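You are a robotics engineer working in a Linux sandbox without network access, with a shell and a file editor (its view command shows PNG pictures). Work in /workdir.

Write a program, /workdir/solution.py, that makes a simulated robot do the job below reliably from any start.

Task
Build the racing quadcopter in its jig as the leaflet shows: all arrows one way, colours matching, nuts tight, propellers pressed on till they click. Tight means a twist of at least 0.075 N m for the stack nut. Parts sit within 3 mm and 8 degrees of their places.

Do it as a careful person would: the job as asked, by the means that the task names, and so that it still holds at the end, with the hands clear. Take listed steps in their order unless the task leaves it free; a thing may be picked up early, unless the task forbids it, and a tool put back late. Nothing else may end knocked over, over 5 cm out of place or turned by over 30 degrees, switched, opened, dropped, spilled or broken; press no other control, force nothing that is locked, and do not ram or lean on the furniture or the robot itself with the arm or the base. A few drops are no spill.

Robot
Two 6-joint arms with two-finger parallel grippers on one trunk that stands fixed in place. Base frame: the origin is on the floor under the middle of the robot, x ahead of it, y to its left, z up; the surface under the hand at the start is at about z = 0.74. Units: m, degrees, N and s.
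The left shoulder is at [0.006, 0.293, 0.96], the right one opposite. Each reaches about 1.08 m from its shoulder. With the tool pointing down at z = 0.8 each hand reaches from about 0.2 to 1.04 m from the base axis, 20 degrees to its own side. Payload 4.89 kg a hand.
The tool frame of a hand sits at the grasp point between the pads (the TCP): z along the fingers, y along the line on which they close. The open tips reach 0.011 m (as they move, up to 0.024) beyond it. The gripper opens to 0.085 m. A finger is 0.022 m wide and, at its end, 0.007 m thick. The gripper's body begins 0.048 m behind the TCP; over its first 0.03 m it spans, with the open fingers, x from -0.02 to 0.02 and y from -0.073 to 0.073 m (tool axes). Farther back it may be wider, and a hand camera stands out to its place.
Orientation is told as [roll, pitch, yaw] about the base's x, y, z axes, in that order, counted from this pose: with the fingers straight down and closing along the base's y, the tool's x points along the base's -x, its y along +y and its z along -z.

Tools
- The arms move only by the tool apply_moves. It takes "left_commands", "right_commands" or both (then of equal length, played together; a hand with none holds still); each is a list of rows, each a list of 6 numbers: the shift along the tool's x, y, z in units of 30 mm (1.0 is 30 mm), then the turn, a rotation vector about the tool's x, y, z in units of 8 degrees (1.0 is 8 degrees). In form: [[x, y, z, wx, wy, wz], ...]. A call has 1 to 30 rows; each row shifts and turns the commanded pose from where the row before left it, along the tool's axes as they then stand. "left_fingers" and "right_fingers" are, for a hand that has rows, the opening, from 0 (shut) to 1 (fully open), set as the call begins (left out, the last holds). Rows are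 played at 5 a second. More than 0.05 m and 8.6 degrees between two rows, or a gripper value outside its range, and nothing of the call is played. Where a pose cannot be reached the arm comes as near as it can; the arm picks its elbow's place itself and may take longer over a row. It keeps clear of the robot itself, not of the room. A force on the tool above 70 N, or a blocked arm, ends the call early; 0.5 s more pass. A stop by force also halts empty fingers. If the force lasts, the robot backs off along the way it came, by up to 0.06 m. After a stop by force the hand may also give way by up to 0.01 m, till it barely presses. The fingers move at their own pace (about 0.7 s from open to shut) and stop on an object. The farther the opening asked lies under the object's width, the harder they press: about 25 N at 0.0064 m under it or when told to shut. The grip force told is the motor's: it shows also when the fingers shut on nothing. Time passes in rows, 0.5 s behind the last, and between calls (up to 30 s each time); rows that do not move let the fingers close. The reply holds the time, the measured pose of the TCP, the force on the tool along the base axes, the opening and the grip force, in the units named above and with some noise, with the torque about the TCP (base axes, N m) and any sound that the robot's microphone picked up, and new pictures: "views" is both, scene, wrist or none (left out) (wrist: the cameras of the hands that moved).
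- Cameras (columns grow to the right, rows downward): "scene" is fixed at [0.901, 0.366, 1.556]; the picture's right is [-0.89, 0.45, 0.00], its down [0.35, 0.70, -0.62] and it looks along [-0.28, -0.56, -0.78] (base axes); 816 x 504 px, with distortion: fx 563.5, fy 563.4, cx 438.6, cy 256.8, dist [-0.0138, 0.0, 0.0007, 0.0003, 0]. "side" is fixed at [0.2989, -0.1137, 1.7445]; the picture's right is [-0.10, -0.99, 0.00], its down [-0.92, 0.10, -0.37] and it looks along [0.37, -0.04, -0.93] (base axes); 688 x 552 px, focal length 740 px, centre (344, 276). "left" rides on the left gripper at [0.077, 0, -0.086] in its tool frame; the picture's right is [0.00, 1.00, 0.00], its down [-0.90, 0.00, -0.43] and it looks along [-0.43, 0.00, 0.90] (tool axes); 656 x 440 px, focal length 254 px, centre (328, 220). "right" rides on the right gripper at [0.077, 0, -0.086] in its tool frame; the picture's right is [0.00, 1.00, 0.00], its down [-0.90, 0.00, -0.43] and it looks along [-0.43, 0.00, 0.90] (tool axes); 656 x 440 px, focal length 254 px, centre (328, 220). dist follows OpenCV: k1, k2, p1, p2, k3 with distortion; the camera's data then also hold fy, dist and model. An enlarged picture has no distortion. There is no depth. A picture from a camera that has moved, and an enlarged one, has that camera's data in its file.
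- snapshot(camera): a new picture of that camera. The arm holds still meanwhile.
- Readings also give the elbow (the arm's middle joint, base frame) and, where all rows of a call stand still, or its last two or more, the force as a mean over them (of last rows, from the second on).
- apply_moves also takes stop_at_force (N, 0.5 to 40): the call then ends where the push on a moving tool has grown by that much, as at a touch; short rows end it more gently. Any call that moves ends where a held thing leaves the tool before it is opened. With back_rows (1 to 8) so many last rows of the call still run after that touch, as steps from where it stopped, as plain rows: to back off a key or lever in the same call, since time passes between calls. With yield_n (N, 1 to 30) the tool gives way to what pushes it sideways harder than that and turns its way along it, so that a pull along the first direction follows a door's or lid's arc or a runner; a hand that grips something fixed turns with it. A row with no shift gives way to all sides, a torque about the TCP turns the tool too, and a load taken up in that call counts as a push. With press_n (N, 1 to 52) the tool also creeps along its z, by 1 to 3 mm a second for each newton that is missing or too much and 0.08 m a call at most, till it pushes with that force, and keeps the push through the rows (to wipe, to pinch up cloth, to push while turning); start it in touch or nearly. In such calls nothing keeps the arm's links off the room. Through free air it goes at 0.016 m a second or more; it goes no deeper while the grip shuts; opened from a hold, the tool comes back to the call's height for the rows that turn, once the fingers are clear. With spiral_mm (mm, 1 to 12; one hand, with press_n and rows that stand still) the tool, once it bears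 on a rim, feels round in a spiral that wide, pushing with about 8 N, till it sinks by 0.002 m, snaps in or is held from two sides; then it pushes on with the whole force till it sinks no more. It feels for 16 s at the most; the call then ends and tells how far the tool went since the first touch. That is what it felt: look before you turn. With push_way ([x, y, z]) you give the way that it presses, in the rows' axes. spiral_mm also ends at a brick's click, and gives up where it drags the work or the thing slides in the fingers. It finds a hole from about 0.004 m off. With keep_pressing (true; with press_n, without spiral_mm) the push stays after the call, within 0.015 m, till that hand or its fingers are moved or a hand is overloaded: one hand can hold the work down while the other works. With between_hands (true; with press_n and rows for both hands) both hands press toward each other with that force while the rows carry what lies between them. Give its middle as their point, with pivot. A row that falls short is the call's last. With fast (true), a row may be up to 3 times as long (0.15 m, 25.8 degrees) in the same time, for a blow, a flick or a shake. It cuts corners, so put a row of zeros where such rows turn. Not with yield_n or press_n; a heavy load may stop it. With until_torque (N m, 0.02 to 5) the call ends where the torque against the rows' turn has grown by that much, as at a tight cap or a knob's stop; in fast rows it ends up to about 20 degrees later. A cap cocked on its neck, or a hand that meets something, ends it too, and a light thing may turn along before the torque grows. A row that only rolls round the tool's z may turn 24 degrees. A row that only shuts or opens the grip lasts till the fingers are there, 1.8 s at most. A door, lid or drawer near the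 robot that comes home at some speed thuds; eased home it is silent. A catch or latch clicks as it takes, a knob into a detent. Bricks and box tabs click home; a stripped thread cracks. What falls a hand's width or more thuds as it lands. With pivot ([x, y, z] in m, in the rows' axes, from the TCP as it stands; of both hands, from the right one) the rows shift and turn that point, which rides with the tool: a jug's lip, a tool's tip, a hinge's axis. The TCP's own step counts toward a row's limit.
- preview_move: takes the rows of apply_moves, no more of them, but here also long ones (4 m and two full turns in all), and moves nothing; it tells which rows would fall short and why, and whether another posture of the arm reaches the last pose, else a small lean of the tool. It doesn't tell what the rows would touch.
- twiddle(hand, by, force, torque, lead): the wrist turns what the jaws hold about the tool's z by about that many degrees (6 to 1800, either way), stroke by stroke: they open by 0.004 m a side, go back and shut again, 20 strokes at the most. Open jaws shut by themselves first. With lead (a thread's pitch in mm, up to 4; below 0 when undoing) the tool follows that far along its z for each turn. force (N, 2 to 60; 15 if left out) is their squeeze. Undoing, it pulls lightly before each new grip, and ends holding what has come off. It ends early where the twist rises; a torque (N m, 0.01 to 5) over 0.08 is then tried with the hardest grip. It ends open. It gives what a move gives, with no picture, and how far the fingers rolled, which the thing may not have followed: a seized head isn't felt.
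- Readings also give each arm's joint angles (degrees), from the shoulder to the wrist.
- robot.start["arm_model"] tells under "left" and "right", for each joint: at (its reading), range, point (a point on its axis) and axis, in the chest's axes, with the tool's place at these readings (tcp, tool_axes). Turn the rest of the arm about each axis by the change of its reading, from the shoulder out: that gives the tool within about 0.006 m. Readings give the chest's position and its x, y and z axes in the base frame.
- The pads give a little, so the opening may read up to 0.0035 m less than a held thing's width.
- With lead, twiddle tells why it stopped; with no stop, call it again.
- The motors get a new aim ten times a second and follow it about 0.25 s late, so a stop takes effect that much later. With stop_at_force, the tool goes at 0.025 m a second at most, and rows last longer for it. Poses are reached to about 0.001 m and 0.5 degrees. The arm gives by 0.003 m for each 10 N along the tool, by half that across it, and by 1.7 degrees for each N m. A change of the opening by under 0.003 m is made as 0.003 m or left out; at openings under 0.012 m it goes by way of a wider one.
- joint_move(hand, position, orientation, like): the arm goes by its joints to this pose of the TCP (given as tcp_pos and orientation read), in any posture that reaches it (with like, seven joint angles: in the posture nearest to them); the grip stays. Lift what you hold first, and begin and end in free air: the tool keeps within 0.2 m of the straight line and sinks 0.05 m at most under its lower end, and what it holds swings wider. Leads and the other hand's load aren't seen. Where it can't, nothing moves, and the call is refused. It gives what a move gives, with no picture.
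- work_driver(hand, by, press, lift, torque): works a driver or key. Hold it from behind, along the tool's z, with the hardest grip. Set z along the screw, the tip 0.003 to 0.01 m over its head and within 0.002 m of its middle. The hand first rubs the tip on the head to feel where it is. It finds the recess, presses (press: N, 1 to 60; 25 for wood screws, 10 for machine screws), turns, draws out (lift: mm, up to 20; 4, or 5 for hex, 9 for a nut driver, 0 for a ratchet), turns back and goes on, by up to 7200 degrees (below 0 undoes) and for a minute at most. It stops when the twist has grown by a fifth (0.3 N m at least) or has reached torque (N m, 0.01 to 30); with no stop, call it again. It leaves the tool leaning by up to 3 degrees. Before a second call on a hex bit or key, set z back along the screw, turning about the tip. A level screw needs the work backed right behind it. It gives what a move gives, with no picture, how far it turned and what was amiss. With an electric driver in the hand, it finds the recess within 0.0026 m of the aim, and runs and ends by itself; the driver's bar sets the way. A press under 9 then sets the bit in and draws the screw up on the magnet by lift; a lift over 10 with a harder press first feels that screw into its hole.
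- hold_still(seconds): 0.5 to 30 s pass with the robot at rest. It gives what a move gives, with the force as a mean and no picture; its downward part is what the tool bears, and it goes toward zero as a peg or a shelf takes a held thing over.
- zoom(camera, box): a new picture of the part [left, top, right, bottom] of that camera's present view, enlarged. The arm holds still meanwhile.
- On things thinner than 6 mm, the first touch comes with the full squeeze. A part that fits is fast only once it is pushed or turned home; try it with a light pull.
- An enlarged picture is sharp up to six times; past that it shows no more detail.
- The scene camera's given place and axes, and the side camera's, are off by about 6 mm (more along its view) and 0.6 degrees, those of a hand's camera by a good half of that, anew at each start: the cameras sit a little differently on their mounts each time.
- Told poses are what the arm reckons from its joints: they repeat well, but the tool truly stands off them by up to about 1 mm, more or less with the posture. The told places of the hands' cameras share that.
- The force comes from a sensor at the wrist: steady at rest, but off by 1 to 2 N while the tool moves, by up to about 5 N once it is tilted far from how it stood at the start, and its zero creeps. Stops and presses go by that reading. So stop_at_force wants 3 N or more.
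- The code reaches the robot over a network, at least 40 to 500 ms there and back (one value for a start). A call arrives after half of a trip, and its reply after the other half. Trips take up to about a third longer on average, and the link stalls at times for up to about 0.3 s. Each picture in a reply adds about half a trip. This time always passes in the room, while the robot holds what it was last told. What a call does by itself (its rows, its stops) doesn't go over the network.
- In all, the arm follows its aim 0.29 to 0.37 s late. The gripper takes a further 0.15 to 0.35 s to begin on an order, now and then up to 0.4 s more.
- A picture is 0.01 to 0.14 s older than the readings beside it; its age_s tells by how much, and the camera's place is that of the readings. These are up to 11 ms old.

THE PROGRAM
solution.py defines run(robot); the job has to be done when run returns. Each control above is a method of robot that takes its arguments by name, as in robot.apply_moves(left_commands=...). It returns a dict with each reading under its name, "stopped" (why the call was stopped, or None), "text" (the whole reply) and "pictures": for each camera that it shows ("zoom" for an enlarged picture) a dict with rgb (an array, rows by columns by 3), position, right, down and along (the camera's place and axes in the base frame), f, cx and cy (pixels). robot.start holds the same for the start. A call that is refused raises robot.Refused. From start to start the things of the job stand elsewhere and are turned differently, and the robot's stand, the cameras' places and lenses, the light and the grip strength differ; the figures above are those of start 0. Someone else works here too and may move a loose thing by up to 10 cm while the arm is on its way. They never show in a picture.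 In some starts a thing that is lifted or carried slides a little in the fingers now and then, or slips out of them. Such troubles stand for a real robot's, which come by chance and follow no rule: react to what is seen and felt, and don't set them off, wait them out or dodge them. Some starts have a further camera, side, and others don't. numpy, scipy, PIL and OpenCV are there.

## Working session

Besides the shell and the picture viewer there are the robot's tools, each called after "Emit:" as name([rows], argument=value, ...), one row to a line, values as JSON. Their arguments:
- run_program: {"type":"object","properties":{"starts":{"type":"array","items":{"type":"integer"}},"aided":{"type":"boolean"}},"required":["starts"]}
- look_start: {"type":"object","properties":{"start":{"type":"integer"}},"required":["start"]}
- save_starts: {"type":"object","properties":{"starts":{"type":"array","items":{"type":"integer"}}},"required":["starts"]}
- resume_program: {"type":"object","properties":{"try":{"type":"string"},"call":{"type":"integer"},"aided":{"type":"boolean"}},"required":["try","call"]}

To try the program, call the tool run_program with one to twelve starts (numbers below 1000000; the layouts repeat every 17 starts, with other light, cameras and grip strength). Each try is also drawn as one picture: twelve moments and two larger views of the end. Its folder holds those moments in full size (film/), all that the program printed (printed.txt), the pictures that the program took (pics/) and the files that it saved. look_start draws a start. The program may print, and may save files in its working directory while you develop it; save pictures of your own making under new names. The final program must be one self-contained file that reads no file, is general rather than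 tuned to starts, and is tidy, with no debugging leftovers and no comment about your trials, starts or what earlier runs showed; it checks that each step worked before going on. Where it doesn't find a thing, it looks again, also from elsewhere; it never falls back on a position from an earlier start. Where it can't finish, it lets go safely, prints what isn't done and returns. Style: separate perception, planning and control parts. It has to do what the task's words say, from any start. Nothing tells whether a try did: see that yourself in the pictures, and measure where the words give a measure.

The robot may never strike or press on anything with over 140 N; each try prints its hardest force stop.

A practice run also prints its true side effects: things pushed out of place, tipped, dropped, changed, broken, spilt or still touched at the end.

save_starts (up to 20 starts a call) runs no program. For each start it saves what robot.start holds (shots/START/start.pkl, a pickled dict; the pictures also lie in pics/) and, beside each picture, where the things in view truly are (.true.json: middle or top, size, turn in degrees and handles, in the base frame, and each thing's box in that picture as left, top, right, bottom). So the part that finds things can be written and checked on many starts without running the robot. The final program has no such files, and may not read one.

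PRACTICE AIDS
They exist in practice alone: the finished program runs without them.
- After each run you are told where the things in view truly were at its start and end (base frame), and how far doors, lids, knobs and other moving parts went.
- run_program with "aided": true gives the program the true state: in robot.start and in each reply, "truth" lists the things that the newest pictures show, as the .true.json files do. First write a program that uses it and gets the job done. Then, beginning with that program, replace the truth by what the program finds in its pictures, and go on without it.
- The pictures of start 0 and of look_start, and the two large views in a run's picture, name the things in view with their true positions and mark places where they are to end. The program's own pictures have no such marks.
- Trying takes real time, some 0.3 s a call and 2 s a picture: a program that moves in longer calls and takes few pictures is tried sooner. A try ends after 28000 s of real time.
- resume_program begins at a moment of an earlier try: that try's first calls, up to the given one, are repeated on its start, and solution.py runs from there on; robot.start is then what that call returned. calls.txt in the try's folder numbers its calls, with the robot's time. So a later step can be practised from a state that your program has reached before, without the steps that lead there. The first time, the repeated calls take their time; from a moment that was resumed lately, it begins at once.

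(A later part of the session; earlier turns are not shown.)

```bash
cd /workdir; sed -n 1165,1305p runs/030_start60/trace.txt | cut -c1-260 | grep -v "^    " | head -130; cat src/75_rescue.py
```

```text
  #895 t=1809.9 apply r 8 {'right_fingers': 0.279} p=[702.7, -118.1, 822.8] o=[-0.2, 0.0, 8.0] F=[0.2, 0.0, 1.2] w=23.2 g=0.0
  #896 pic261 right f=1439.2
CONFIRM stack nut [0.43, 1.14, 0.0, 0.0, 0.0, 0.0] share 0.89 sup 56
UPRIGHT stack nut 65 -42
  #897 t=1811.2 apply r 2  p=[701.8, -119.4, 784.9] o=[-0.1, -0.1, 8.0] F=[0.6, 0.3, 1.1] w=23.2 g=0.1
  #898 t=1812.9 apply r 5 {'stop_at_force': 5.0} p=[701.4, -118.5, 768.1] o=[-0.1, -0.1, 8.0] F=[0.9, -0.6, 0.7] w=23.2 g=0.1
  #899 t=1815.0 apply r 4 {'right_fingers': 0.0} p=[701.4, -118.5, 768.1] o=[-0.1, -0.1, 8.0] F=[0.7, -0.6, 0.8] w=16.0 g=33.8
  #900 pic262 right f=1523.4
GRASP stack nut [0.7, -0.42, 0.0, 0.0, -0.0, -0.0] share 1.00 sup 66
  #901 t=1816.2 apply r 2  p=[702.2, -118.8, 804.6] o=[-0.1, -0.1, 8.0] F=[0.6, -0.6, 0.5] w=16.0 g=33.8
  #902 t=1818.3 apply r 7  p=[649.6, -257.9, 857.5] o=[0.2, 0.1, 2.0] F=[0.7, -0.4, 0.7] w=16.0 g=33.7
  #903 pic263 right f=1334.2
HELD stack nut [0.03, -0.03, -0.0, -0.0, -0.0, 0.0] share 1.00 sup 65
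TARGET bottom plate [0.75, -1.43, 0.26, 0.86, 0.0, 0.0] share 0.83 sup 55
  #904 t=1820.3 apply r 2  p=[648.0, -258.2, 846.4] o=[-0.3, 0.0, 2.9] F=[0.4, -0.2, 0.7] w=16.0 g=34.1
  #905 t=1821.8 apply r 4 {'stop_at_force': 4.0} p=[648.2, -258.2, 840.4] o=[-0.2, 0.0, 2.9] F=[0.0, 0.2, 1.8] w=16.0 g=34.0 stopped in row 4 (right hand): the force on the tool changed by as much as was asked; the commanded pose now l
DEPTH stack nut [0.36, -0.18, 3.33, -0.09, -0.1, 0.1]
  #906 t=1873.4 twidd r 0 {'hand': 'right', 'by': 720, 'force': 15, 'torque': 0.1, 'lead': 0.8} p=[649.3, -257.9, 840.3] o=[-0.8, -0.5, 2.8] F=[0.3, -0.1, 1.1] w=24.8 g=0.0 fingers rolled: 720.0 strokes: 6
  #907 t=1874.4 apply r 1  p=[648.1, -257.8, 839.6] o=[0.0, 0.2, 2.8] F=[0.9, -0.5, 0.6] w=24.8 g=0.1
  #908 t=1926.5 twidd r 0 {'hand': 'right', 'by': 720, 'force': 15, 'torque': 0.1, 'lead': 0.8} p=[649.1, -258.0, 839.5] o=[-0.5, 0.2, 3.3] F=[0.3, -0.4, 1.0] w=24.8 g=0.0 fingers rolled: 720.0 strokes: 6
  #909 t=1927.4 apply r 1  p=[647.8, -257.6, 839.5] o=[-0.4, -0.3, 3.3] F=[0.2, -0.4, 0.7] w=24.8 g=0.0
  #910 t=1987.3 twidd r 0 {'hand': 'right', 'by': 720, 'force': 15, 'torque': 0.1, 'lead': 0.8} p=[649.9, -257.6, 840.1] o=[0.0, -0.2, 4.9] F=[0.9, -0.2, 0.9] w=24.8 g=0.0 fingers rolled: 691.0 strokes: 7 stopped: the twist at the wrist rose to the torque aske
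  #911 t=1988.9 apply r 4 {'right_fingers': 0.292} p=[649.9, -257.6, 840.1] o=[0.0, -0.2, 4.9] F=[0.7, -0.1, 1.1] w=24.8 g=0.1
  #912 t=1990.4 apply r 4  p=[649.5, -257.6, 894.9] o=[0.0, -0.2, 4.9] F=[0.5, -0.2, 1.0] w=24.8 g=0.1
  #913 pic264 right f=1523.4
SEAT stack nut [-0.51, 0.07, 1.7, 0.0, 0.0, 0.0] share 1.00 sup 75
  #914 t=1993.3 apply r 6 {'right_fingers': 1.0} p=[759.8, -121.5, 933.5] o=[0.1, 19.1, 0.2] F=[0.5, 0.0, 0.4] w=85.2 g=0.1
  #915 pic265 right f=399.7
  #916 t=1996.7 apply r 8 {'right_fingers': 1.0} p=[599.7, -280.4, 989.8] o=[-0.1, -22.2, -0.1] F=[1.2, 0.2, 0.5] w=85.2 g=0.1
  #917 pic266 right f=439.8
  #918 t=1999.1 apply r 8 {'right_fingers': 1.0} p=[760.2, -439.7, 933.6] o=[0.0, 19.0, 0.0] F=[0.3, -0.2, 0.8] w=85.2 g=0.0
  #919 pic267 right f=397.9
  #920 t=2001.5 apply r 7 {'right_fingers': 0.279} p=[635.1, -512.2, 823.8] o=[0.3, 0.0, -14.8] F=[0.6, -0.3, 0.6] w=23.6 g=0.0
  #921 pic268 right f=1521.6
CONFIRM stack nut [-0.59, 0.07, 0.0, 0.0, 0.0, 0.0] share 0.92 sup 61
UPRIGHT stack nut 65 -45
  #922 t=2002.7 apply r 2  p=[634.2, -511.5, 785.3] o=[-0.2, -0.1, -14.8] F=[0.8, 0.7, 1.2] w=23.6 g=0.2
  #923 t=2004.5 apply r 5 {'stop_at_force': 5.0} p=[634.4, -512.1, 768.2] o=[-0.2, -0.1, -14.8] F=[0.6, 0.0, 1.0] w=23.6 g=0.0
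  #924 t=2006.3 apply r 4 {'right_fingers': 0.0} p=[634.3, -512.1, 768.2] o=[-0.2, -0.1, -15.3] F=[0.1, 0.0, 0.9] w=16.0 g=33.4
  #925 pic269 right f=1521.6
GRASP stack nut [-0.14, 0.93, 0.0, 0.0, 0.0, 0.0] share 0.98 sup 62
  #926 t=2007.6 apply r 2  p=[633.7, -512.0, 804.3] o=[-0.2, -0.1, -15.3] F=[1.4, 0.1, 0.2] w=16.0 g=33.7
  #927 t=2009.9 apply r 8  p=[640.1, -296.8, 859.2] o=[-0.1, 0.0, 2.6] F=[0.9, -0.8, 1.2] w=16.0 g=33.9
  #928 pic270 right f=1383.0
HELD stack nut [0.03, 0.0, 0.04, -0.0, 0.0, -0.0] share 0.89 sup 47
TARGET bottom plate [-0.73, 0.76, 0.03, 0.23, 0.0, 0.0] share 0.96 sup 41
  #929 t=2011.8 apply r 2  p=[641.2, -296.3, 846.1] o=[-0.1, 0.0, 3.1] F=[0.3, 0.0, 0.6] w=16.0 g=33.4
  #930 t=2013.2 apply r 4 {'stop_at_force': 4.0} p=[640.9, -296.6, 840.4] o=[-0.1, 0.0, 3.1] F=[0.8, -0.2, 1.4] w=16.0 g=33.4 stopped in row 4 (right hand): the force on the tool changed by as much as was asked; the commanded pose now l
DEPTH stack nut [-0.2, -0.08, 3.25, 0.23, 0.1, 0.1]
  #931 t=2066.0 twidd r 0 {'hand': 'right', 'by': 720, 'force': 15, 'torque': 0.1, 'lead': 0.8} p=[640.4, -296.3, 839.9] o=[-0.3, 0.0, 3.3] F=[0.6, -0.3, 1.4] w=24.4 g=0.1 fingers rolled: 720.0 strokes: 6
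  #932 t=2066.9 apply r 1  p=[640.5, -296.3, 840.0] o=[0.4, -0.4, 3.3] F=[1.0, -0.3, 0.8] w=24.4 g=0.1
  #933 t=2118.0 twidd r 0 {'hand': 'right', 'by': 720, 'force': 15, 'torque': 0.1, 'lead': 0.8} p=[639.9, -297.1, 839.9] o=[-0.4, -0.3, 3.5] F=[0.6, -0.1, 1.2] w=23.6 g=0.1 fingers rolled: 720.0 strokes: 6
  #934 t=2119.0 apply r 1  p=[640.7, -296.1, 839.8] o=[-0.1, -0.2, 3.5] F=[0.9, -1.2, 0.8] w=23.6 g=0.0
  #935 t=2178.7 twidd r 0 {'hand': 'right', 'by': 720, 'force': 15, 'torque': 0.1, 'lead': 0.8} p=[640.1, -296.0, 839.0] o=[0.1, 0.1, 0.0] F=[0.5, -0.4, 1.2] w=24.4 g=0.0 fingers rolled: 700.0 strokes: 7 stopped: the twist at the wrist rose to the torque asked
  #936 t=2180.2 apply r 4 {'right_fingers': 0.287} p=[640.1, -296.0, 839.0] o=[0.1, 0.1, 0.0] F=[0.5, -0.5, 1.3] w=24.4 g=0.1
  #937 t=2181.7 apply r 4  p=[640.4, -296.2, 893.4] o=[0.1, 0.1, 0.0] F=[0.4, -0.4, 0.6] w=24.4 g=0.0
  #938 pic271 right f=1360.3
SEAT stack nut [-0.34, -0.87, -0.53, 0.0, 0.0, 0.0] share 0.87 sup 52
  #939 t=2185.2 apply r 8 {'right_fingers': 1.0} p=[759.8, -121.9, 933.3] o=[0.1, 19.2, 0.0] F=[0.4, -0.6, 1.0] w=84.8 g=0.1
  #940 pic272 right f=399.2
  #941 t=2187.8 apply r 8 {'right_fingers': 1.0} p=[599.5, -280.9, 989.9] o=[-0.1, -22.4, -0.2] F=[0.2, 0.2, 0.8] w=84.8 g=0.1
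  #942 pic273 right f=438.5
  #943 t=2191.1 apply r 8 {'right_fingers': 1.0} p=[761.2, -439.9, 934.9] o=[-0.2, 18.9, -0.2] F=[0.3, -0.7, 0.2] w=84.8 g=0.1
  #944 pic274 right f=400.4
  #945 t=2194.6 apply r 13 {'right_fingers': 0.279} p=[428.3, -290.2, 824.9] o=[0.1, 0.1, 0.1] F=[0.3, -0.6, 0.7] w=23.6 g=0.1
  #946 pic275 right f=1521.6
CONFIRM stack nut [-2.32, -0.14, 0.0, 0.0, 0.0, 0.0] share 0.95 sup 66
UPRIGHT stack nut 75 -50
  #947 t=2195.9 apply r 2  p=[425.8, -288.8, 785.0] o=[0.1, 0.2, 0.2] F=[0.4, -0.2, 0.8] w=23.2 g=0.0
  #948 t=2197.6 apply r 5 {'stop_at_force': 5.0} p=[426.5, -289.5, 768.2] o=[0.1, 0.2, 0.1] F=[0.3, -0.6, 1.3] w=23.2 g=0.2
  #949 t=2200.4 apply r 4 {'right_fingers': 0.0} p=[426.5, -289.5, 768.2] o=[0.1, 0.2, 0.1] F=[0.4, -0.5, 1.5] w=16.0 g=33.4
  #950 pic276 right f=1522.0
GRASP stack nut [-0.71, 0.88, -0.0, 0.0, -0.0, 0.0] share 0.98 sup 62
  #951 t=2201.7 apply r 2  p=[426.0, -290.0, 804.1] o=[0.1, 0.2, 0.1] F=[0.7, -0.2, 0.7] w=16.0 g=34.0
  #952 t=2204.6 apply r 11  p=[688.2, -266.0, 860.4] o=[0.2, -0.1, 3.2] F=[0.3, -0.2, 1.1] w=16.0 g=33.6
  #953 t=2205.5 apply r 1  p=[688.1, -266.2, 858.2] o=[0.1, 0.3, 3.2] F=[-0.1, -0.6, 1.0] w=16.0 g=33.7
  #954 pic277 right f=822.4
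HELD stack nut [0.12, -0.07, -0.19, 0.0, -0.0, 0.0] share 0.98 sup 62
TARGET bottom plate [0.3, -1.34, -0.06, -0.74, 0.0, 0.0] share 0.71 sup 32
  #955 t=2207.4 apply r 2  p=[687.2, -265.4, 847.6] o=[0.1, 0.2, 2.7] F=[0.5, 0.0, 1.1] w=16.0 g=33.9
  #956 t=2208.7 apply r 4 {'stop_at_force': 4.0} p=[687.5, -265.6, 842.7] o=[0.0, 0.2, 2.7] F=[1.4, -1.4, 1.2] w=16.0 g=34.2 stopped in row 4 (right hand): the force on the tool changed by as much as was asked; the commanded pose now l
DEPTH stack nut [0.44, 0.06, 5.38, 0.17, -0.1, -0.0]
  #957 t=2260.8 twidd r 0 {'hand': 'right', 'by': 720, 'force': 15, 'torque': 0.1, 'lead': 0.8} p=[688.5, -266.2, 843.5] o=[-0.6, 0.0, 2.5] F=[0.6, 0.2, 1.2] w=23.6 g=0.1 fingers rolled: 720.0 strokes: 6
  #958 t=2261.7 apply r 1  p=[686.7, -264.9, 843.2] o=[-0.1, 0.2, 2.5] F=[0.3, -0.5, 1.1] w=23.6 g=0.2
  #959 t=2313.1 twidd r 0 {'hand': 'right', 'by': 720, 'force': 15, 'torque': 0.1, 'lead': 0.8} p=[689.1, -266.9, 843.5] o=[-0.9, 0.0, 2.9] F=[0.3, -0.5, 0.2] w=24.4 g=0.0 fingers rolled: 720.0 strokes: 6
  #960 t=2314.0 apply r 1  p=[686.3, -265.1, 843.4] o=[0.0, 0.3, 2.9] F=[0.0, -0.1, 1.3] w=24.4 g=0.1
  #961 t=2377.8 twidd r 0 {'hand': 'right', 'by': 720, 'force': 15, 'torque': 0.1, 'lead': 0.8} p=[688.9, -266.4, 843.1] o=[-0.6, 0.3, 2.7] F=[0.4, -0.6, 1.2] w=24.4 g=0.0 fingers rolled: 720.0 strokes: 6
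  #962 t=2378.7 apply r 1  p=[685.6, -265.4, 842.7] o=[0.0, 0.0, 2.7] F=[0.6, -0.5, 1.1] w=24.4 g=0.0
  #963 t=2395.2 twidd r 0 {'hand': 'right', 'by': 720, 'force': 15, 'torque': 0.1, 'lead': 0.8} p=[688.8, -268.3, 843.0] o=[0.1, 0.0, -86.1] F=[0.5, -0.1, 0.9] w=24.0 g=0.0 fingers rolled: 101.0 strokes: 3 stopped: the twist at the wrist rose to the torque ask
  #964 t=2396.7 apply r 4 {'right_fingers': 0.282} p=[688.7, -268.3, 843.0] o=[0.1, 0.0, -86.1] F=[0.4, -0.4, 1.0] w=24.0 g=0.1
  #965 t=2398.2 apply r 4  p=[688.5, -268.4, 897.9] o=[0.1, 0.0, -86.1] F=[0.1, -0.5, 1.0] w=24.0 g=0.0
  #966 pic278 right f=1523.4
SEAT stack nut [0.18, -0.22, 0.63, 0.0, 0.0, 0.0] share 0.18 sup -79
  #967 t=2402.0 apply r 14 {'right_fingers': 1.0} p=[759.4, -121.1, 933.4] o=[-0.1, 19.2, 0.1] F=[0.8, -0.8, 0.4] w=84.8 g=0.0
  #968 pic279 right f=398.8
  #969 t=2404.4 apply r 8 {'right_fingers': 1.0} p=[599.6, -281.3, 990.4] o=[-0.1, -22.4, 0.3] F=[0.5, 0.6, 1.2] w=84.8 g=0.0
  #970 pic280 right f=439.0
  #971 t=2406.8 apply r 8 {'right_fingers': 1.0} p=[759.4, -441.3, 932.7] o=[-0.1, 19.2, 0.0] F=[0.4, -0.9, 0.8] w=84.8 g=0.0
  #972 pic281 right f=395.2
CASE stack nut 30
LOCATE stack nut [689.34, -265.43, 808.72, 9.4, 6.57, 1.58] tilt 7 edges 0.37 filled 1.07 before 0.13 share 0.90 sup 215
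PLAN stack nut 14
RESCUE stack nut right [688.67, -265.41, 835.81, -65.71, -2.54, -2.55] [699.14, -120.71, 767.77, 14.08, 1.95, -7.76] 2
  #973 t=2416.3 apply r 11 {'right_fingers': 0.373} p=[688.7, -265.4, 884.0] o=[1.2, -3.3, -66.0] F=[0.1, -0.5, 0.8] w=31.6 g=0.1
  #974 t=2417.7 apply r 3  p=[688.6, -265.2, 853.6] o=[1.1, -3.3, -65.9] F=[0.3, 0.3, 1.4] w=31.6 g=0.0
  #975 t=2419.3 apply r 5 {'stop_at_force': 4.0} p=[688.9, -265.4, 836.1] o=[1.2, -3.3, -65.9] F=[0.6, -0.3, 1.6] w=31.6 g=0.1
  #976 t=2421.6 apply r 4 {'right_fingers': 0.0} p=[688.6, -265.7, 836.2] o=[1.5, -3.4, -65.5] F=[-1.4, -1.5, 1.4] w=16.0 g=33.5
  #977 t=2423.1 apply r 4 {'stop_at_force': 10.0} p=[689.5, -265.3, 851.5] o=[1.7, -3.3, -65.5] F=[0.0, -0.5, -2.4] w=16.0 g=34.1
  #978 t=2426.1 apply r 11  p=[700.6, -120.5, 815.4] o=[-1.0, -8.0, 13.8] F=[0.2, -4.7, 19.7] w=16.4 g=33.9
  #979 t=2427.3 apply r 2  p=[702.2, -119.7, 816.1] o=[-1.4, -8.3, 14.5] F=[-1.5, -0.3, 6.7] w=16.0 g=33.5 stops so far: 1, the hardest at 81 N stopped in row 2 (right hand): the force on the tool passed its limit at 81 N (the readings are from after the
ERROR Traceback (most recent call last):
  File "solution.py", line 2633, in run
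  File "solution.py", line 2290, in build
  File "solution.py", line 2333, in fill
  File "solution.py", line 2177, in recover
  File "solution.py", line 2687, in _st
  File "solution.py", line 2193, in stand_up
  File "solution.py", line 2240, in set_down
  File "solution.py", line 1911, in travel
<run_path>.Trouble: the right arm was stopped on its way: stopped in row 2 (right hand): the force on the tool passed its limit at 81 N (the readings are from after the stop); the commanded pose is now the measured one
 None
  #980 t=2428.8 apply r 4  p=[701.5, -120.4, 852.7] o=[-0.9, -8.4, 14.3] F=[0.3, -0.1, -2.3] w=15.6 g=33.4 stops so far: 1, the hardest at 81 N
  #981 t=2430.2 apply r 3  p=[701.0, -120.1, 816.2] o=[-1.2, -8.7, 14.5] F=[-1.2, 1.8, 22.2] w=16.0 g=33.7 stops so far: 1, the hardest at 81 N
  #982 t=2431.5 apply r 2  p=[702.3, -118.9, 816.2] o=[-1.3, -8.8, 14.2] F=[-1.5, 0.2, 7.5] w=16.0 g=33.7 stops so far: 2, the hardest at 81 N stopped in row 2 (right hand): the force on the tool passed its limit at 81 N (the readings are from after the
  #983 t=2432.5 apply r 19 {'stop_at_force': 4.0} p=[703.5, -118.8, 816.8] o=[-1.4, -9.0, 14.2] F=[0.4, 0.2, 1.9] w=16.0 g=33.8 stops so far: 2, the hardest at 81 N stopped in row 3 (right hand): the force on the tool changed by as much as was asked; the comma
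  #984 t=2435.3 apply r 4 {'right_fingers': 0.255} p=[703.7, -119.0, 818.0] o=[-1.3, -9.0, 14.2] F=[0.9, 0.1, 1.6] w=21.6 g=0.7 stops so far: 2, the hardest at 81 N
  #985 t=2436.8 apply r 4  p=[702.5, -119.3, 870.7] o=[-0.8, -8.9, 14.1] F=[-0.1, -0.2, 0.9] w=21.6 g=0.0 stops so far: 2, the hardest at 81 N
  #986 t=2440.9 apply r 17 {'right_fingers': 1.0} p=[399.8, -421.0, 1099.8] o=[0.0, -0.1, 0.0] F=[0.3, -0.2, 0.5] w=85.2 g=0.0 stops so far: 2, the hardest at 81 N
real 2419
# ======================================================================================
# Control: bringing a stray part back onto the table, the right way up
# ======================================================================================

JIG_WATCH = 150.0
DRAG_FORCE = 4.0


class Rescuer:
    """Finds a part that has fallen, takes it up as it lies and stands it on the table."""

    def __init__(self, scout):
        self.scout, self.room = scout, scout.room
        self.earlier = None

    def remember(self):
        """Takes the pictures of the jig against which a fallen part will show."""
        self.earlier = self.scout.watch(self.scout.jig.middle, JIG_WATCH)

    def seek_on_jig(self, kind, seats):
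        middle = self.scout.jig.middle
        views = self.scout.watch(middle, JIG_WATCH)
        return locate(self.room, kind, views, self.earlier, middle, JIG_WATCH + 20.0, seats)

    def seek_at(self, kind, point):
        half = min(kind.reach + 60.0, JIG_WATCH)
        return locate(self.room, kind, self.scout.watch(point, half), None, point, half)

    def sightings(self, kind, near, carefully, seats):
        """Looks for a stray ever farther from where it was last. One that was let go carefully,
        and not over the jig, is first looked for right there."""
        from_jig = np.hypot(*(near - self.scout.jig.middle)[:2])
        if carefully and from_jig > JIG_WATCH:
            yield self.seek_at(kind, near)
        if from_jig < 350.0:
            yield self.seek_on_jig(kind, seats)
        tried = []
        for shift, count in ((None, 3), (0.0, 8), (70.0, 8)):
            views = self.scout.look_around(near) if shift is None else self.scout.survey(shift)
            self.room.map_strange(views)
            note("ODD", kind.name, np.round(self.room.odd_places(near)).tolist())
            for place in self.room.odd_places(near)[:count]:
                if sum(np.hypot(*(place - other)) < 30.0 for other in tried) < 2:
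                    tried.append(place)
                    yield self.seek_at(kind, place)
            if shift is not None:
                yield self.seek_on_jig(kind, seats)

    def find(self, kind, near, carefully, seats=()):
        thing = next(filter(None, self.sightings(kind, near, carefully, seats)), None)
        if thing is None:
            raise Trouble(f"a {kind.name} was not found")
        self.room.explain(thing)
        return thing

    def recover(self, kind, near, carefully=False, seats=()):
        """Makes a stray a loose part again. If it lies on one of the seats, returns it instead."""
        spurned = []
        for _ in range(10):
            thing = self.find(kind, near, carefully, seats)
            if any(lies_at(thing, seat) for seat in seats):
                return thing
            if lies_at(thing, levelled(thing.frame, min(self.room.table, thing.frame[2, 3]))):
                self.room.things.append(Thing(kind, levelled(thing.frame, self.room.table)))
                return None
            carefully = self.stand_up(thing, spurned)
            near = thing.middle
        raise Trouble(f"a fallen {kind.name} could not be stood up")

    def stand_up(self, thing, spurned):
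        """Tries to move a stray to a free spot, as upright as can be, or at least into the open.

        Tells False if it slipped."""
        rooms, hands = (self.room, self.room.without_loose()), (self.scout.right, self.scout.left)
        for room, hand in itertools.product(rooms, hands):
            pinch = plan_pinch(room, hand.arm, thing, spurned)
            setting = plan_setting(self.room, hand.arm, thing, pinch) if pinch else None
            if setting is not None:
                note("RESCUE", thing.kind.name, f"{hand.side} {f6(thing.frame @ pinch.frame)} {f6(setting)} {slant(setting @ inverse(pinch.frame)):.0f}")
                try:
                    if self.take_up(self.scout.use(hand), thing, pinch):
                        self.set_down(hand, setting, pinch.opening)
                    else:
                        spurned.append(thing.frame @ pinch.frame)
                except Slip:
                    return False
                return True
        for room, hand in itertools.product(rooms, hands):
            plan = plan_drag(room, hand.arm, thing, spurned)
            if plan:
                note("DRAG", thing.kind.name, f"{hand.side} {f6(plan[0])} {plan[1].round().tolist()}")
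                self.drag(self.scout.use(hand), *plan)
                spurned.append(plan[0])
                return True
        raise Trouble(f"no way was found to take up a fallen {thing.kind.name}")

    def drag(self, hand, start, way):
        """Rests the shut fingers on a stray and draws it along."""
        hand.travel(raised(start, 25.0), 0.0)
        hand.settle(raised(start, 8.0), [0.0, 0.0, -tip_depth(0.0)])
        hand.ease_to(raised(start, -2.0), 3.0)
        low = raised(hand.aim, -ARM_GIVE * DRAG_FORCE)
        hand.move(low, pose(*way) @ low, stride=3.0, stop_at_force=3.0 * DRAG_FORCE)
        hand.move(raised(hand.aim, 6.0), raised(hand.aim, 60.0), stride=12.0)

    def take_up(self, hand, thing, pinch):
        """Closes the fingers on a stray and lifts it a little. Tells whether they hold it."""
        goal = thing.frame @ pinch.frame
        top = apply(thing.frame, thing.kind.surface.points)[:, 2].max()
        rise = max(top + 6.0 - apply(goal, hand_skin(round(pinch.opening)))[:, 2].min(), 12.0)
        above = drawn_back(goal, rise / math.hypot(goal[2, 0], goal[2, 2]))
        hand.travel(raised(above, 30.0), pinch.opening)
        hand.move(above, stride=15.0)
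        hand.ease_to(goal, 4.0)
        if np.abs(step_of(inverse(goal) @ hand.pose)).max() < 3.0:
            hand.set_fingers(0.0)
            if -4.5 < hand.width - pinch.width < 3.5:
                hand.load = Load(thing, inverse(hand.pose) @ thing.frame, pinch.width)
                if not hand.ease_to(raised(hand.aim, 16.0), 10.0):
                    return True
                hand.load = None
                hand.ease_to(goal, 10.0)
            hand.set_fingers(pinch.opening)
        hand.move(above, raised(above, 30.0), stride=15.0)
        return False

    def set_down(self, hand, setting, opening):
        thing = hand.load.thing
        hand.travel(raised(setting, 12.0 + 0.25 * thing.kind.reach))
        hand.ease_to(raised(setting, -6.0), 4.0)
        thing.frame, hand.load = hand.pose @ hand.load.frame, None
        hand.set_fingers(opening)
        hand.move(hand.aim @ pose(z=45.0), stride=15.0)
        hand.move(raised(hand.aim, 60.0))

    def put_back(self, hand):
        """Puts the part in the hand down on a free spot."""
        thing, frame, width = hand.load
        hand.move(raised(hand.aim, 40.0), stride=10.0)
        thing.frame = hand.pose @ frame
        pinch = Pinch(inverse(frame), width, width + GRASP_GAP)
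        setting = plan_setting(self.room, hand.arm, thing, pinch)
        if setting is None:
            raise Trouble(f"no free spot was found for a {thing.kind.name}")
        self.set_down(hand, setting, pinch.opening)
```

```bash
cd /workdir; cat src/80_build.py
```

```text
# ======================================================================================
# Control: taking the parts and fitting them
# ======================================================================================

SURE_SHARE = 0.7            # of an outline that has to meet edges for a part to count as seen
NUT_TORQUE, NUT_PITCH, NUT_TRAVEL = 0.1, 0.8, 4.6
PRESS_FORCE = 26.0
STAND_OFF = 50.0            # from where a board in the fingers does not hide the screws
TURNS_IN_HAND = [pose(yaw=swing) @ leaning(pivot) for swing in (0, -4, 4, -8, 8, -12, 12)
                 for pivot in (0, -6, 6, -12, 12) if abs(swing) + abs(pivot) <= 14]


class Builder:
    """Fills the seats one after the other."""

    def __init__(self, link):
        self.link = link
        self.scout = Scout(link)
        self.rescuer = Rescuer(self.scout)
        self.room, self.hand = self.scout.room, self.scout.right
        self.seats = leaflet_seats()
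        self.fitted, self.model = [], []

    def build(self):
        self.scout.begin([seat.kind for seat in self.seats])
        self.model = finished_model(self.seats, self.scout.jig)
        self.rescuer.remember()
        self.clear_way()
        for seat in self.seats:
            if seat.kind in PROPELLER.values() and self.fitted[-1].kind is NUT:
                self.square_up()
            thing = self.fill(seat)
            thing.frame, thing.fixed = levelled(thing.frame, self.place(seat)[2, 3]), True
            self.room.things.append(thing)
            self.fitted.append(thing)
            self.rescuer.remember()

    def withdraw(self):
        """Puts down whatever a hand still holds, and takes both hands clear."""
        for hand in (self.hand, self.scout.left):
            with contextlib.suppress(Trouble, Slip):
                if hand.load:
                    self.rescuer.put_back(hand)
            with contextlib.suppress(Trouble, Slip):
                if hand.load:
                    hand.ease_to(raised(hand.aim, self.room.table - hand.aim[2, 3]), 4.0)
                    self.let_go(hand, hand.load.thing)
                self.scout.park(hand)

    def carrier(self, seat):
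        return self.scout.jig if seat.carrier is None else self.fitted[seat.carrier]

    def place(self, seat):
        return self.carrier(seat).frame @ seat.frame

    def fill(self, seat):
        """Fits a part to the seat, and returns it."""
        needs_fastening = seat.kind is NUT or seat.kind in PROPELLER.values()
        for _ in range(14):
            done = slipped = False
            try:
                turn = self.fetch(seat)
                if turn is None:
                    continue
                thing = self.hand.load.thing
                done = self.put_on(seat, turn)
                if done and self.sits(thing, seat):
                    return thing
                if self.hand.load:
                    self.rescuer.put_back(self.hand)
            except Slip as slip:
                thing, slipped = slip.args[0], True
                note("SLIP", thing.kind.name, thing.frame)
            may_sit = thing.kind is seat.kind and (done or not needs_fastening)
            thing = self.rescuer.recover(thing.kind, thing.middle, not slipped,
                                         [self.place(seat)] if may_sit else [])
            if thing:
                return thing
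        raise Trouble(f"a {seat.kind.name} could not be fitted")

    def candidates(self, kind):
        """The loose parts of a kind, the nearest first; doubtful ones only for want of others."""
        if not self.room.loose(kind):
            self.room.update(self.scout.survey(70.0))
        if not self.room.loose(kind):
            self.rescuer.recover(kind, self.scout.jig.middle)
        things = self.room.loose(kind)
        least = min(SURE_MERIT, things[0].merit)
        return sorted((thing for thing in things if thing.merit >= least),
                      key=lambda thing: apart(thing.frame, self.scout.jig.frame))

    def fetch(self, seat):
        """Takes a part for the seat, and tells the turn at which to put it on.

        Tells None where it first had to look again or to move a part within reach."""
        things, place = self.candidates(seat.kind), self.place(seat)
        for thing in things:
            grasp = plan_fitting(self.room, self.hand.arm, thing, thing.frame, place)
            if grasp:
                taken = self.take(self.scout.use(self.hand), thing, grasp.frame)
                return grasp.turn if taken else None
        if not any(self.shift(thing, self.room, place) for thing in things):
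            self.room.things.remove(things[0])
            thing = self.rescuer.find(seat.kind, things[0].middle, carefully=True)
            carefully = self.rescuer.stand_up(thing, [])
            self.rescuer.recover(seat.kind, thing.middle, carefully)
        return None

    def shift(self, thing, later, place):
        """Moves a part to where it can be taken in the later room. Tells whether it found a way."""
        hands = {hand.arm: hand for hand in (self.hand, self.scout.left)}
        grasps = any_grasps(self.room, list(hands), thing)
        plan = plan_shift(later, self.hand.arm, thing, grasps, place)
        if plan:
            hand = self.scout.use(hands[plan.arm])
            note("SHIFT", thing.kind.name, f"{hand.side} {f6(thing.frame)} {f6(plan.frame)} {f6(plan.spot)}")
            if self.take(hand, thing, plan.frame):
                self.put_down(hand, plan.spot)
        return plan is not None

    def clear_way(self):
        """Moves those parts away from the jig that the parts before them would shut in."""
        for thing in [thing for thing in self.room.things if not thing.fixed]:
            last = max(index for index, seat in enumerate(self.seats) if seat.kind is thing.kind)
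            later = self.room.together_with(self.model[:last])
            if apart(thing.frame, self.scout.jig.frame) < 220.0 and thing in self.room.things \
                    and thing.merit > SURE_MERIT and not any_grasps(later, [self.hand.arm], thing):
                try:
                    self.shift(thing, later, self.model[last].frame)
                except Slip:
                    self.rescuer.recover(thing.kind, thing.middle)

    def find_again(self, thing):
        """Deals with a loose part that was not as it had been seen."""
        if thing.merit < SURE_MERIT:
            self.room.dismiss(thing)
        else:
            self.room.things.remove(thing)
            self.room.map_strange(self.scout.look_around(thing.middle))
            self.rescuer.recover(thing.kind, thing.middle, carefully=True)

    def confirm(self, hand, thing):
        """Measures a loose part from close by. Tells whether it stands as it was taken to."""
        kind = thing.kind
        view = hand.look(thing.extent(12.0))
        spread = [5, 5, 0.05, 0, 0, 5 if kind.symmetry else 0]
        fit = refine([view], kind.outline, thing.frame, spread, (7.0, 5.0, 3.0, *FINE_REACHES),
                     about=pose(kind.grip.x))
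        note("CONFIRM", kind.name, inverse(thing.frame) @ fit.frame, fit)
        if fit.share < SURE_SHARE or not (kind is SLEEVE or is_upright(view, kind, fit.frame)):
            return False
        thing.frame, thing.merit = fit.frame, 1.0
        thing.tint = (thing.tint + paint_of(view, kind, fit.frame)) / 2
        for twins in (MOTOR_ARM.values(), PROPELLER.values()):
            if kind in twins:
                thing.kind = min(twins, key=lambda twin: paint_error(thing.tint, twin.colour))
        return True

    def take(self, hand, thing, grasp):
        """Closes the fingers on a loose part. Tells whether they hold it."""
        kind, grip = thing.kind, thing.kind.grip
        hand.travel(raised(thing.frame @ grasp, 55.0), grip.width + GRASP_GAP)
        if self.confirm(hand, thing):
            if thing.kind is not kind:
                return False
            goal = thing.frame @ grasp
            over_it = 22.0 if kind is BOTTOM_PLATE else kind.core.top + 4.0
            hand.move(raised(goal, over_it), stride=20.0)
            hand.ease_to(goal, 5.0)
            if hand.pose[2, 3] < goal[2, 3] + 2.0:
                hand.set_fingers(0.0)
                if -4.5 < hand.width - grip.width < 2.0:
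                    self.room.things.remove(thing)
                    held = inverse(hand.pose) @ thing.frame
                    centring = pose(y=-apply(held, [grip.x, 0.0, 0.0])[1])
                    hand.load = Load(thing, centring @ held, grip.width)
                    self.measure_grasp(hand)
                    return True
                hand.set_fingers(grip.width + GRASP_GAP)
            hand.move(raised(hand.aim, 55.0))
        self.find_again(thing)
        return False

    def measure_grasp(self, hand):
        """Measures where the fingers have pushed a part that still stands on the table."""
        thing, frame, _ = hand.load
        kind, view = thing.kind, hand.look(thing.extent(5.0))
        spread = [1.5, 1.5, 0.05, 0, 0, 2 if kind.symmetry else 0]
        fit = refine([view], kind.outline, view.hand @ frame, spread, FINE_REACHES,
                     about=pose(kind.grip.x))
        note("GRASP", kind.name, inverse(view.hand @ frame) @ fit.frame, fit)
        if fit.share > 0.5:
            hand.load = hand.load._replace(frame=inverse(view.hand) @ fit.frame)

    def measure_load(self, view):
        """Measures how the part has slid in the fingers. Tells whether it is fit to be put on."""
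        hand, (thing, frame, _) = self.hand, self.hand.load
        kind = thing.kind
        pads = inverse(frame) @ pose(z=5.0 - tip_depth(kind.grip.width))

        def fitted(slide, spread):
            start = view.hand @ frame @ pads @ slide @ inverse(pads)
            return refine([view], kind.outline, start, spread, (5, 3, *FINE_REACHES), about=pads)

        fit = fitted(pose(), [0.3, 0.3, 4, 1, 2, 1] if kind.symmetry else [0.3, 0.3, 4, 0, 0, 0])
        if fit.share < 0.8:
            spread = [2, 0.5, 3, 2, 4, 3] if kind.symmetry else [1.5, 0.3, 3, 0, 0, 0]
            other = best_of(fitted(pose(z=-drop) @ turn, spread) for drop in (0.0, 6.0)
                            for turn in (TURNS_IN_HAND if kind.symmetry else [pose()]))
            fit = other if other.share > fit.share + 0.08 else fit
        note("HELD", kind.name, inverse(view.hand @ frame) @ fit.frame, fit)
        if fit.share > 0.6:
            hand.load = hand.load._replace(frame=inverse(view.hand) @ fit.frame)
        return fit.share > 0.6 and tilt_of(hand.load.frame) < DROOP

    def measure_carrier(self, view, seat):
        """Measures the thing that carries the seat. Tells whether it is where it belongs."""
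        carrier, (thing, frame, _) = self.carrier(seat), self.hand.load
        blinds = self.room.blinds(carrier) + blinds_of(thing.kind, view.hand @ frame)
        swings = (0.0, -2.0, 2.0) if seat.carrier else (0.0,)
        starts = [carrier.frame @ pose(*offset) @ pose(20.0, yaw=swing) @ pose(-20.0)
                  for offset in 3.0 * spiral(24) for swing in swings]
        fit = best_of(refine([view], carrier.kind.outline, start, [1, 1, 0.3, 0, 0, 0.7],
                             FINE_REACHES, blinds, pose(*seat.frame[:3, 3])) for start in starts)
        note("TARGET", carrier.kind.name, inverse(carrier.frame @ seat.frame) @ fit.frame @ seat.frame, fit)
        if fit.share > 0.5:
            carrier.frame = fit.frame
        return fit.share > 0.5

    def let_go(self, hand, thing):
        """Opens the fingers and lifts them off the part."""
        if hand.load:
            thing.frame, hand.load = hand.pose @ hand.load.frame, None
        hand.set_fingers(max(hand.width, thing.kind.grip.width + RELEASE_GAP))
        hand.move(raised(hand.aim, 55.0), stride=15.0)

    def put_down(self, hand, spot):
        thing, goal = hand.load.thing, spot @ inverse(hand.load.frame)
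        hand.travel(raised(goal, 16.0))
        hand.ease_to(raised(goal, -3.0), 4.0)
        self.let_go(hand, thing)
        thing.frame = levelled(thing.frame, self.room.table)
        self.room.things.append(thing)

    def load_extent(self):
        return extent_of(self.hand.load.thing.kind, self.hand.pose @ self.hand.load.frame, 2.0)

    def surroundings(self, seat):
        """Points that a picture should take in for the seat's carrier to be measured."""
        if seat.carrier == 0:
            screw_ends = [(x, y, z) for x, y in SCREWS for z in (35.0, 56.0)]
            return apply(self.carrier(seat).frame, screw_ends)
        if seat.carrier is None:
            return apply(self.place(seat), [(60.0 * a, 35.0 * b, 0.0) for a, b in CORNERS])
        return apply(self.place(seat), [(20.0 * a, 20.0 * b, 0.0) for a, b in CORNERS])

    def put_on(self, seat, turn):
        """Brings the held part onto its seat, makes it fast and lets go. Tells whether it did."""
        hand, kind, thing = self.hand, seat.kind, self.hand.load.thing
        hover = seat.entry + max(14.0, 0.22 * kind.reach)
        hole = SCREW_HOLE if kind in MOTOR_ARM.values() else np.zeros(3)

        def goal(height=0.0):
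            return self.place(seat) @ pose(z=height, yaw=turn) @ inverse(hand.load.frame)

        for attempt in range(4):
            lookout = goal(hover) @ pose(STAND_OFF if kind in BOARDS else 0.0)
            if attempt:
                hand.move(raised(hand.aim, lookout[2, 3] - hand.aim[2, 3]), stride=8.0)
            hand.travel(lookout)
            view = hand.look(np.concatenate([self.load_extent(), self.surroundings(seat)]))
            if not self.measure_load(view) or not self.measure_carrier(view, seat):
                return False
            if kind in BOARDS:
                hand.move(goal(hover))
            hand.settle(goal(seat.entry + 3.0), apply(hand.load.frame, hole))
            if kind in MOTOR_ARM.values() and not self.threads(goal(seat.entry - 6.0)):
                continue
            hand.ease_to(goal(-3.0), 4.0 if kind is NUT else 8.0)
            note("DEPTH", kind.name, inverse(goal()) @ hand.pose)
            if hand.pose[2, 3] - goal()[2, 3] < (NUT_TRAVEL + 1.0 if kind is NUT else 2.5):
                fast = self.fasten(seat)
                self.let_go(hand, thing)
                return fast
        return False

    def threads(self, goal):
        """Lowers a motor arm just past a screw's end. Tells whether the screw is in its hole.

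        If it is not, the arm tips up in the fingers too lightly for that to be felt."""
        hand, load = self.hand, self.hand.load
        hand.ease_to(goal, 8.0)
        self.measure_load(hand.look(self.load_extent()))
        rise = (apply(hand.load.frame, SCREW_HOLE) - apply(load.frame, SCREW_HOLE))[2]
        note("THREAD", load.thing.kind.name, f"{rise:.1f}")
        if rise < 3.0:
            hand.load = load
        return rise < 3.0

    def fasten(self, seat):
        if seat.kind is NUT:
            return self.tighten(self.place(seat))
        return seat.kind not in PROPELLER.values() or self.press_home(seat)

    def tighten(self, place):
        """Screws the nut in the hand down. Tells whether it got tight."""
        hand = self.hand
        hand.load.thing.frame, hand.load = place, None
        for _ in range(6):
            reply = self.link.call("twiddle", hand=hand.side, by=720, force=15, torque=NUT_TORQUE,
                                   lead=NUT_PITCH)
            hand.aim = hand.pose
            if "torque" in (reply["stopped"] or ""):
                return True
            hand.move(pose(*place[:2, 3], hand.aim[2, 3], yaw_of(hand.aim)))
        return False

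    def square_up(self):
        """Pinches the top plate square, as turning the nuts drags the stack round in the jig."""
        hand, grip = self.scout.use(self.hand), TOP_PLATE.grip
        plate = next(thing for thing in self.model if thing.kind is TOP_PLATE)
        goals = [raised(plate.frame, 5.0) @ grasp_frame(grip, turn) for turn in grip.turns]
        goal = min(goals, key=lambda frame: abs(hand.arm.roll(frame)))
        if spacing(self.room, hand.arm, goal, grip.width + GRASP_GAP):
            hand.travel(raised(goal, 40.0), grip.width + GRASP_GAP)
            hand.settle(raised(goal, 12.0), np.zeros(3))
            if not hand.ease_to(goal, 5.0):
                hand.set_fingers(0.0)
            note("SQUARE", "", inverse(goal) @ hand.pose)
            self.let_go(hand, plate)
            self.rescuer.remember()

    def press_home(self, seat):
        """Presses the propeller on, at need again with shut fingers. Tells whether it clicked."""
        hand, thing = self.hand, self.hand.load.thing
        thing.frame, hand.load = hand.pose @ hand.load.frame, None
        if hand.press(PRESS_FORCE):
            self.straighten(seat)
            return True
        self.let_go(hand, thing)
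        top = apply(thing.frame, [0.0, 0.0, thing.kind.core.top + tip_depth(0.0)])
        touch = pose(*top, yaw_of(hand.aim))
        hand.move(raised(touch, 8.0), opening=0.0, stride=8.0)
        hand.ease_to(raised(touch, -4.0), 4.0)
        clicked = hand.press(PRESS_FORCE + 6.0)
        hand.move(raised(hand.aim, 10.0))
        return clicked

    def straighten(self, seat):
        """Swings a motor arm, by its propeller, back to the middle of its play on the screws."""
        hand, arm, place, before = self.hand, self.carrier(seat), self.place(seat), self.hand.pose
        aside = (inverse(place) @ self.model[len(self.fitted)].frame)[0, 3]
        hand.ease_to(pose(*aside * place[:2, 0]) @ hand.aim, 7.0)
        note("STRAIGHT", arm.kind.name, f"{aside:.1f} {(hand.pose - before)[:2, 3] @ place[:2, 0]:.1f}")
        arm.frame = pose(*(hand.pose - before)[:2, 3]) @ arm.frame

    def sits(self, thing, seat):
        """Whether the picture shows the part on its seat."""
        kind, place = seat.kind, self.place(seat)
        if kind.symmetry == 180:
            place = place @ pose(yaw=180 * round(yaw_of(inverse(place) @ thing.frame) / 180))
        view = self.hand.look(np.vstack([extent_of(kind, place, 6.0), self.surroundings(seat)]))
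        spread = [1, 1, 2, 1, 1, 1.5] if kind.symmetry else [0.6, 0.6, 2, 0, 0, 0]
        fit = best_of(refine([view], kind.outline, start, spread, (3.0, *FINE_REACHES),
                             self.room.blinds(), pose(kind.grip.x))
                      for start in (place, levelled(thing.frame, place[2, 3])))
        note("SEAT", kind.name, inverse(place) @ fit.frame, fit)
        thing.frame = fit.frame
        return fit.share > 0.5 and lies_at(thing, place)


def run(robot):
    builder = Builder(Link(robot))
    try:
        builder.build()
    except Exception as trouble:        # whatever went wrong, the hands still have to let go
        left = ", ".join(seat.kind.name for seat in builder.seats[len(builder.fitted):])
        print(f"Stopped by {trouble!r}. Not fitted: {left or 'nothing'}.")
        note("ERROR", __import__("traceback").format_exc())
    builder.withdraw()
```

```bash
cd /workdir; ls runs/030_start60 runs/030_start60/pics | tail -30; cat dev/lib.py | head -80
```

```text
939_zoom.json
939_zoom.png
941_zoom.json
941_zoom.png
955_zoom.json
955_zoom.png
957_zoom.json
957_zoom.png
959_zoom.json
959_zoom.png
961_zoom.json
961_zoom.png
965_zoom.json
965_zoom.png
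968_zoom.json
968_zoom.png
980_zoom.json
980_zoom.png
982_zoom.json
982_zoom.png
984_zoom.json
984_zoom.png
986_zoom.json
986_zoom.png
988_zoom.json
988_zoom.png
992_zoom.json
992_zoom.png
995_zoom.json
995_zoom.png
"""exec(open('dev/lib.py').read()) gives the whole library plus picture helpers."""
import glob as _g, pickle, json, sys, time
for _f in sorted(_g.glob('/workdir/src/*.py')): exec(compile(open(_f).read(),_f,'exec'))
np.set_printoptions(suppress=True,linewidth=170,precision=2)
def f6(F): return np.round([*F[:3,3],yaw_of(F),*step_of(F@pose(yaw=-yaw_of(F)))[3:5]],2).tolist()
def gam(im,g=.6): return (255*(im/255.)**g).astype('u1')
def mont(ims,n,path='/tmp/m.png',scale=1):
    ims=[cv2.resize(i,None,fx=scale,fy=scale,interpolation=cv2.INTER_AREA) if scale!=1 else i for i in ims]; h=max(i.shape[0] for i in ims); w=max(i.shape[1] for i in ims)
    ims=[np.pad(i,((0,h-i.shape[0]),(0,w-i.shape[1]),(0,0))) for i in ims]
    while len(ims)%n: ims.append(ims[0]*0)
    cv2.imwrite(path,np.vstack([np.hstack(ims[i:i+n]) for i in range(0,len(ims),n)])[:,:,::-1])
def loadlog(run):
    L=pickle.load(open((_g.glob(f'/workdir/runs/{run}/log.pkl')+_g.glob(f'/workdir/runs/{run}*/log.pkl'))[0],'rb'))
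    for l in L:
        if 'png' in l: l['pic']['rgb']=cv2.imdecode(l['png'],1)
    return L
def view_of(l,corr=None):
    s=l.get('side','right')
    return View(l['pic'],1000*np.array(l['read'][s+'_tcp_pos']),l.get('correction',np.eye(4)) if corr is None else corr,1000*l['read'][s+'_grip_width'],l.get('table_tint'))
def draw(view,outline,F,im=None,col=(0,255,0),blinds=()):
    if im is None: im=gam(view.rgb,.7)
    e=outline.seen(view,F,blinds)
    for u in view.project(apply(F,e.points)):
        i,j=int(round(u[1])),int(round(u[0])); im[i:i+2,j]=col; im[i,j:j+2]=col
    return im
def ortho(v,F,hx,hy,res,grid=10):
    X,Y=np.meshgrid(np.arange(-hx,hx,res),np.arange(hy,-hy,-res))
    uv=v.project(apply(F,np.stack([X,Y,X*0],-1))).astype('f4')
    im=gam(cv2.remap(v.rgb,uv,None,cv2.INTER_LINEAR),.7)
    if grid:
        o=im.copy()
        for x in np.arange(-(hx//grid)*grid,hx,grid): o[:,min(int(round((x+hx)/res)),o.shape[1]-1)]=(255,255,0) if x==0 else (0,255,255)
        for y in np.arange(-(hy//grid)*grid,hy,grid): o[min(int(round((hy-y)/res)),o.shape[0]-1)]=(255,255,0) if y==0 else (0,255,255)
        im=(0.7*im+0.3*o).astype('u1')
    return im
def truth(n):
    out=[]
    for f in _g.glob(f'/workdir/shots/{n%17}/**/*.true.json',recursive=True):
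        for t in json.load(open(f))['things']:
            if not any(o['name']==t['name'] and o['centre']==t['centre'] for o in out): out.append(t)
    return out
def note(*a): pass
import gzip
KINDS={k.name:k for k in PARTS+[JIG]}
def room_of(d):
    r=Room(d['table']); r.things=[Thing(KINDS[n],f,m,t,fx) for n,f,m,t,fx in d['things']]
    r.tall,r.strange,r.seen,r.walls,r.lain=d['tall'],d['strange'],d['seen'],d['walls'],d['lain']; r.clutter=d.get('clutter',np.zeros(Room.SHAPE,bool)); return r
def cases(run): return pickle.load(gzip.open(f'/workdir/runs/{run}/cases.pkl.gz'))
def arms_of(p): return [Arm(p['model'][s],p['chest']) for s in ('right','left')]
def room_map(room,mid,half,extra=(),k=6):
    im=np.zeros((*Room.SHAPE,3),'u1'); im[room.seen]=60; im[room.strange]=(200,60,200); t=room.tall>0; im[t]=np.stack([np.clip(room.tall[t]*1.2,0,255)]*2+[0*room.tall[t]],1)
    i,j=room.cells(np.array(mid)); n=int(half/3); im=cv2.resize(np.pad(im,((n,n),(n,n),(0,0)))[i:i+2*n,j:j+2*n],None,fx=k,fy=k,interpolation=cv2.INTER_NEAREST)
    o=Room.CORNER+3*(np.array([i,j])-n-.5)
    for pts,col in [(apply(t.frame,t.kind.surface[0]),(0,255,0) if t.fixed else (0,200,255)) for t in room.things]+list(extra):
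        for a,b in ((pts[:,:2]-o)/3*k).astype(int):
            if 0<=a<len(im) and 0<=b<len(im): im[a,b]=col
    return im[::-1,::-1].copy()
```

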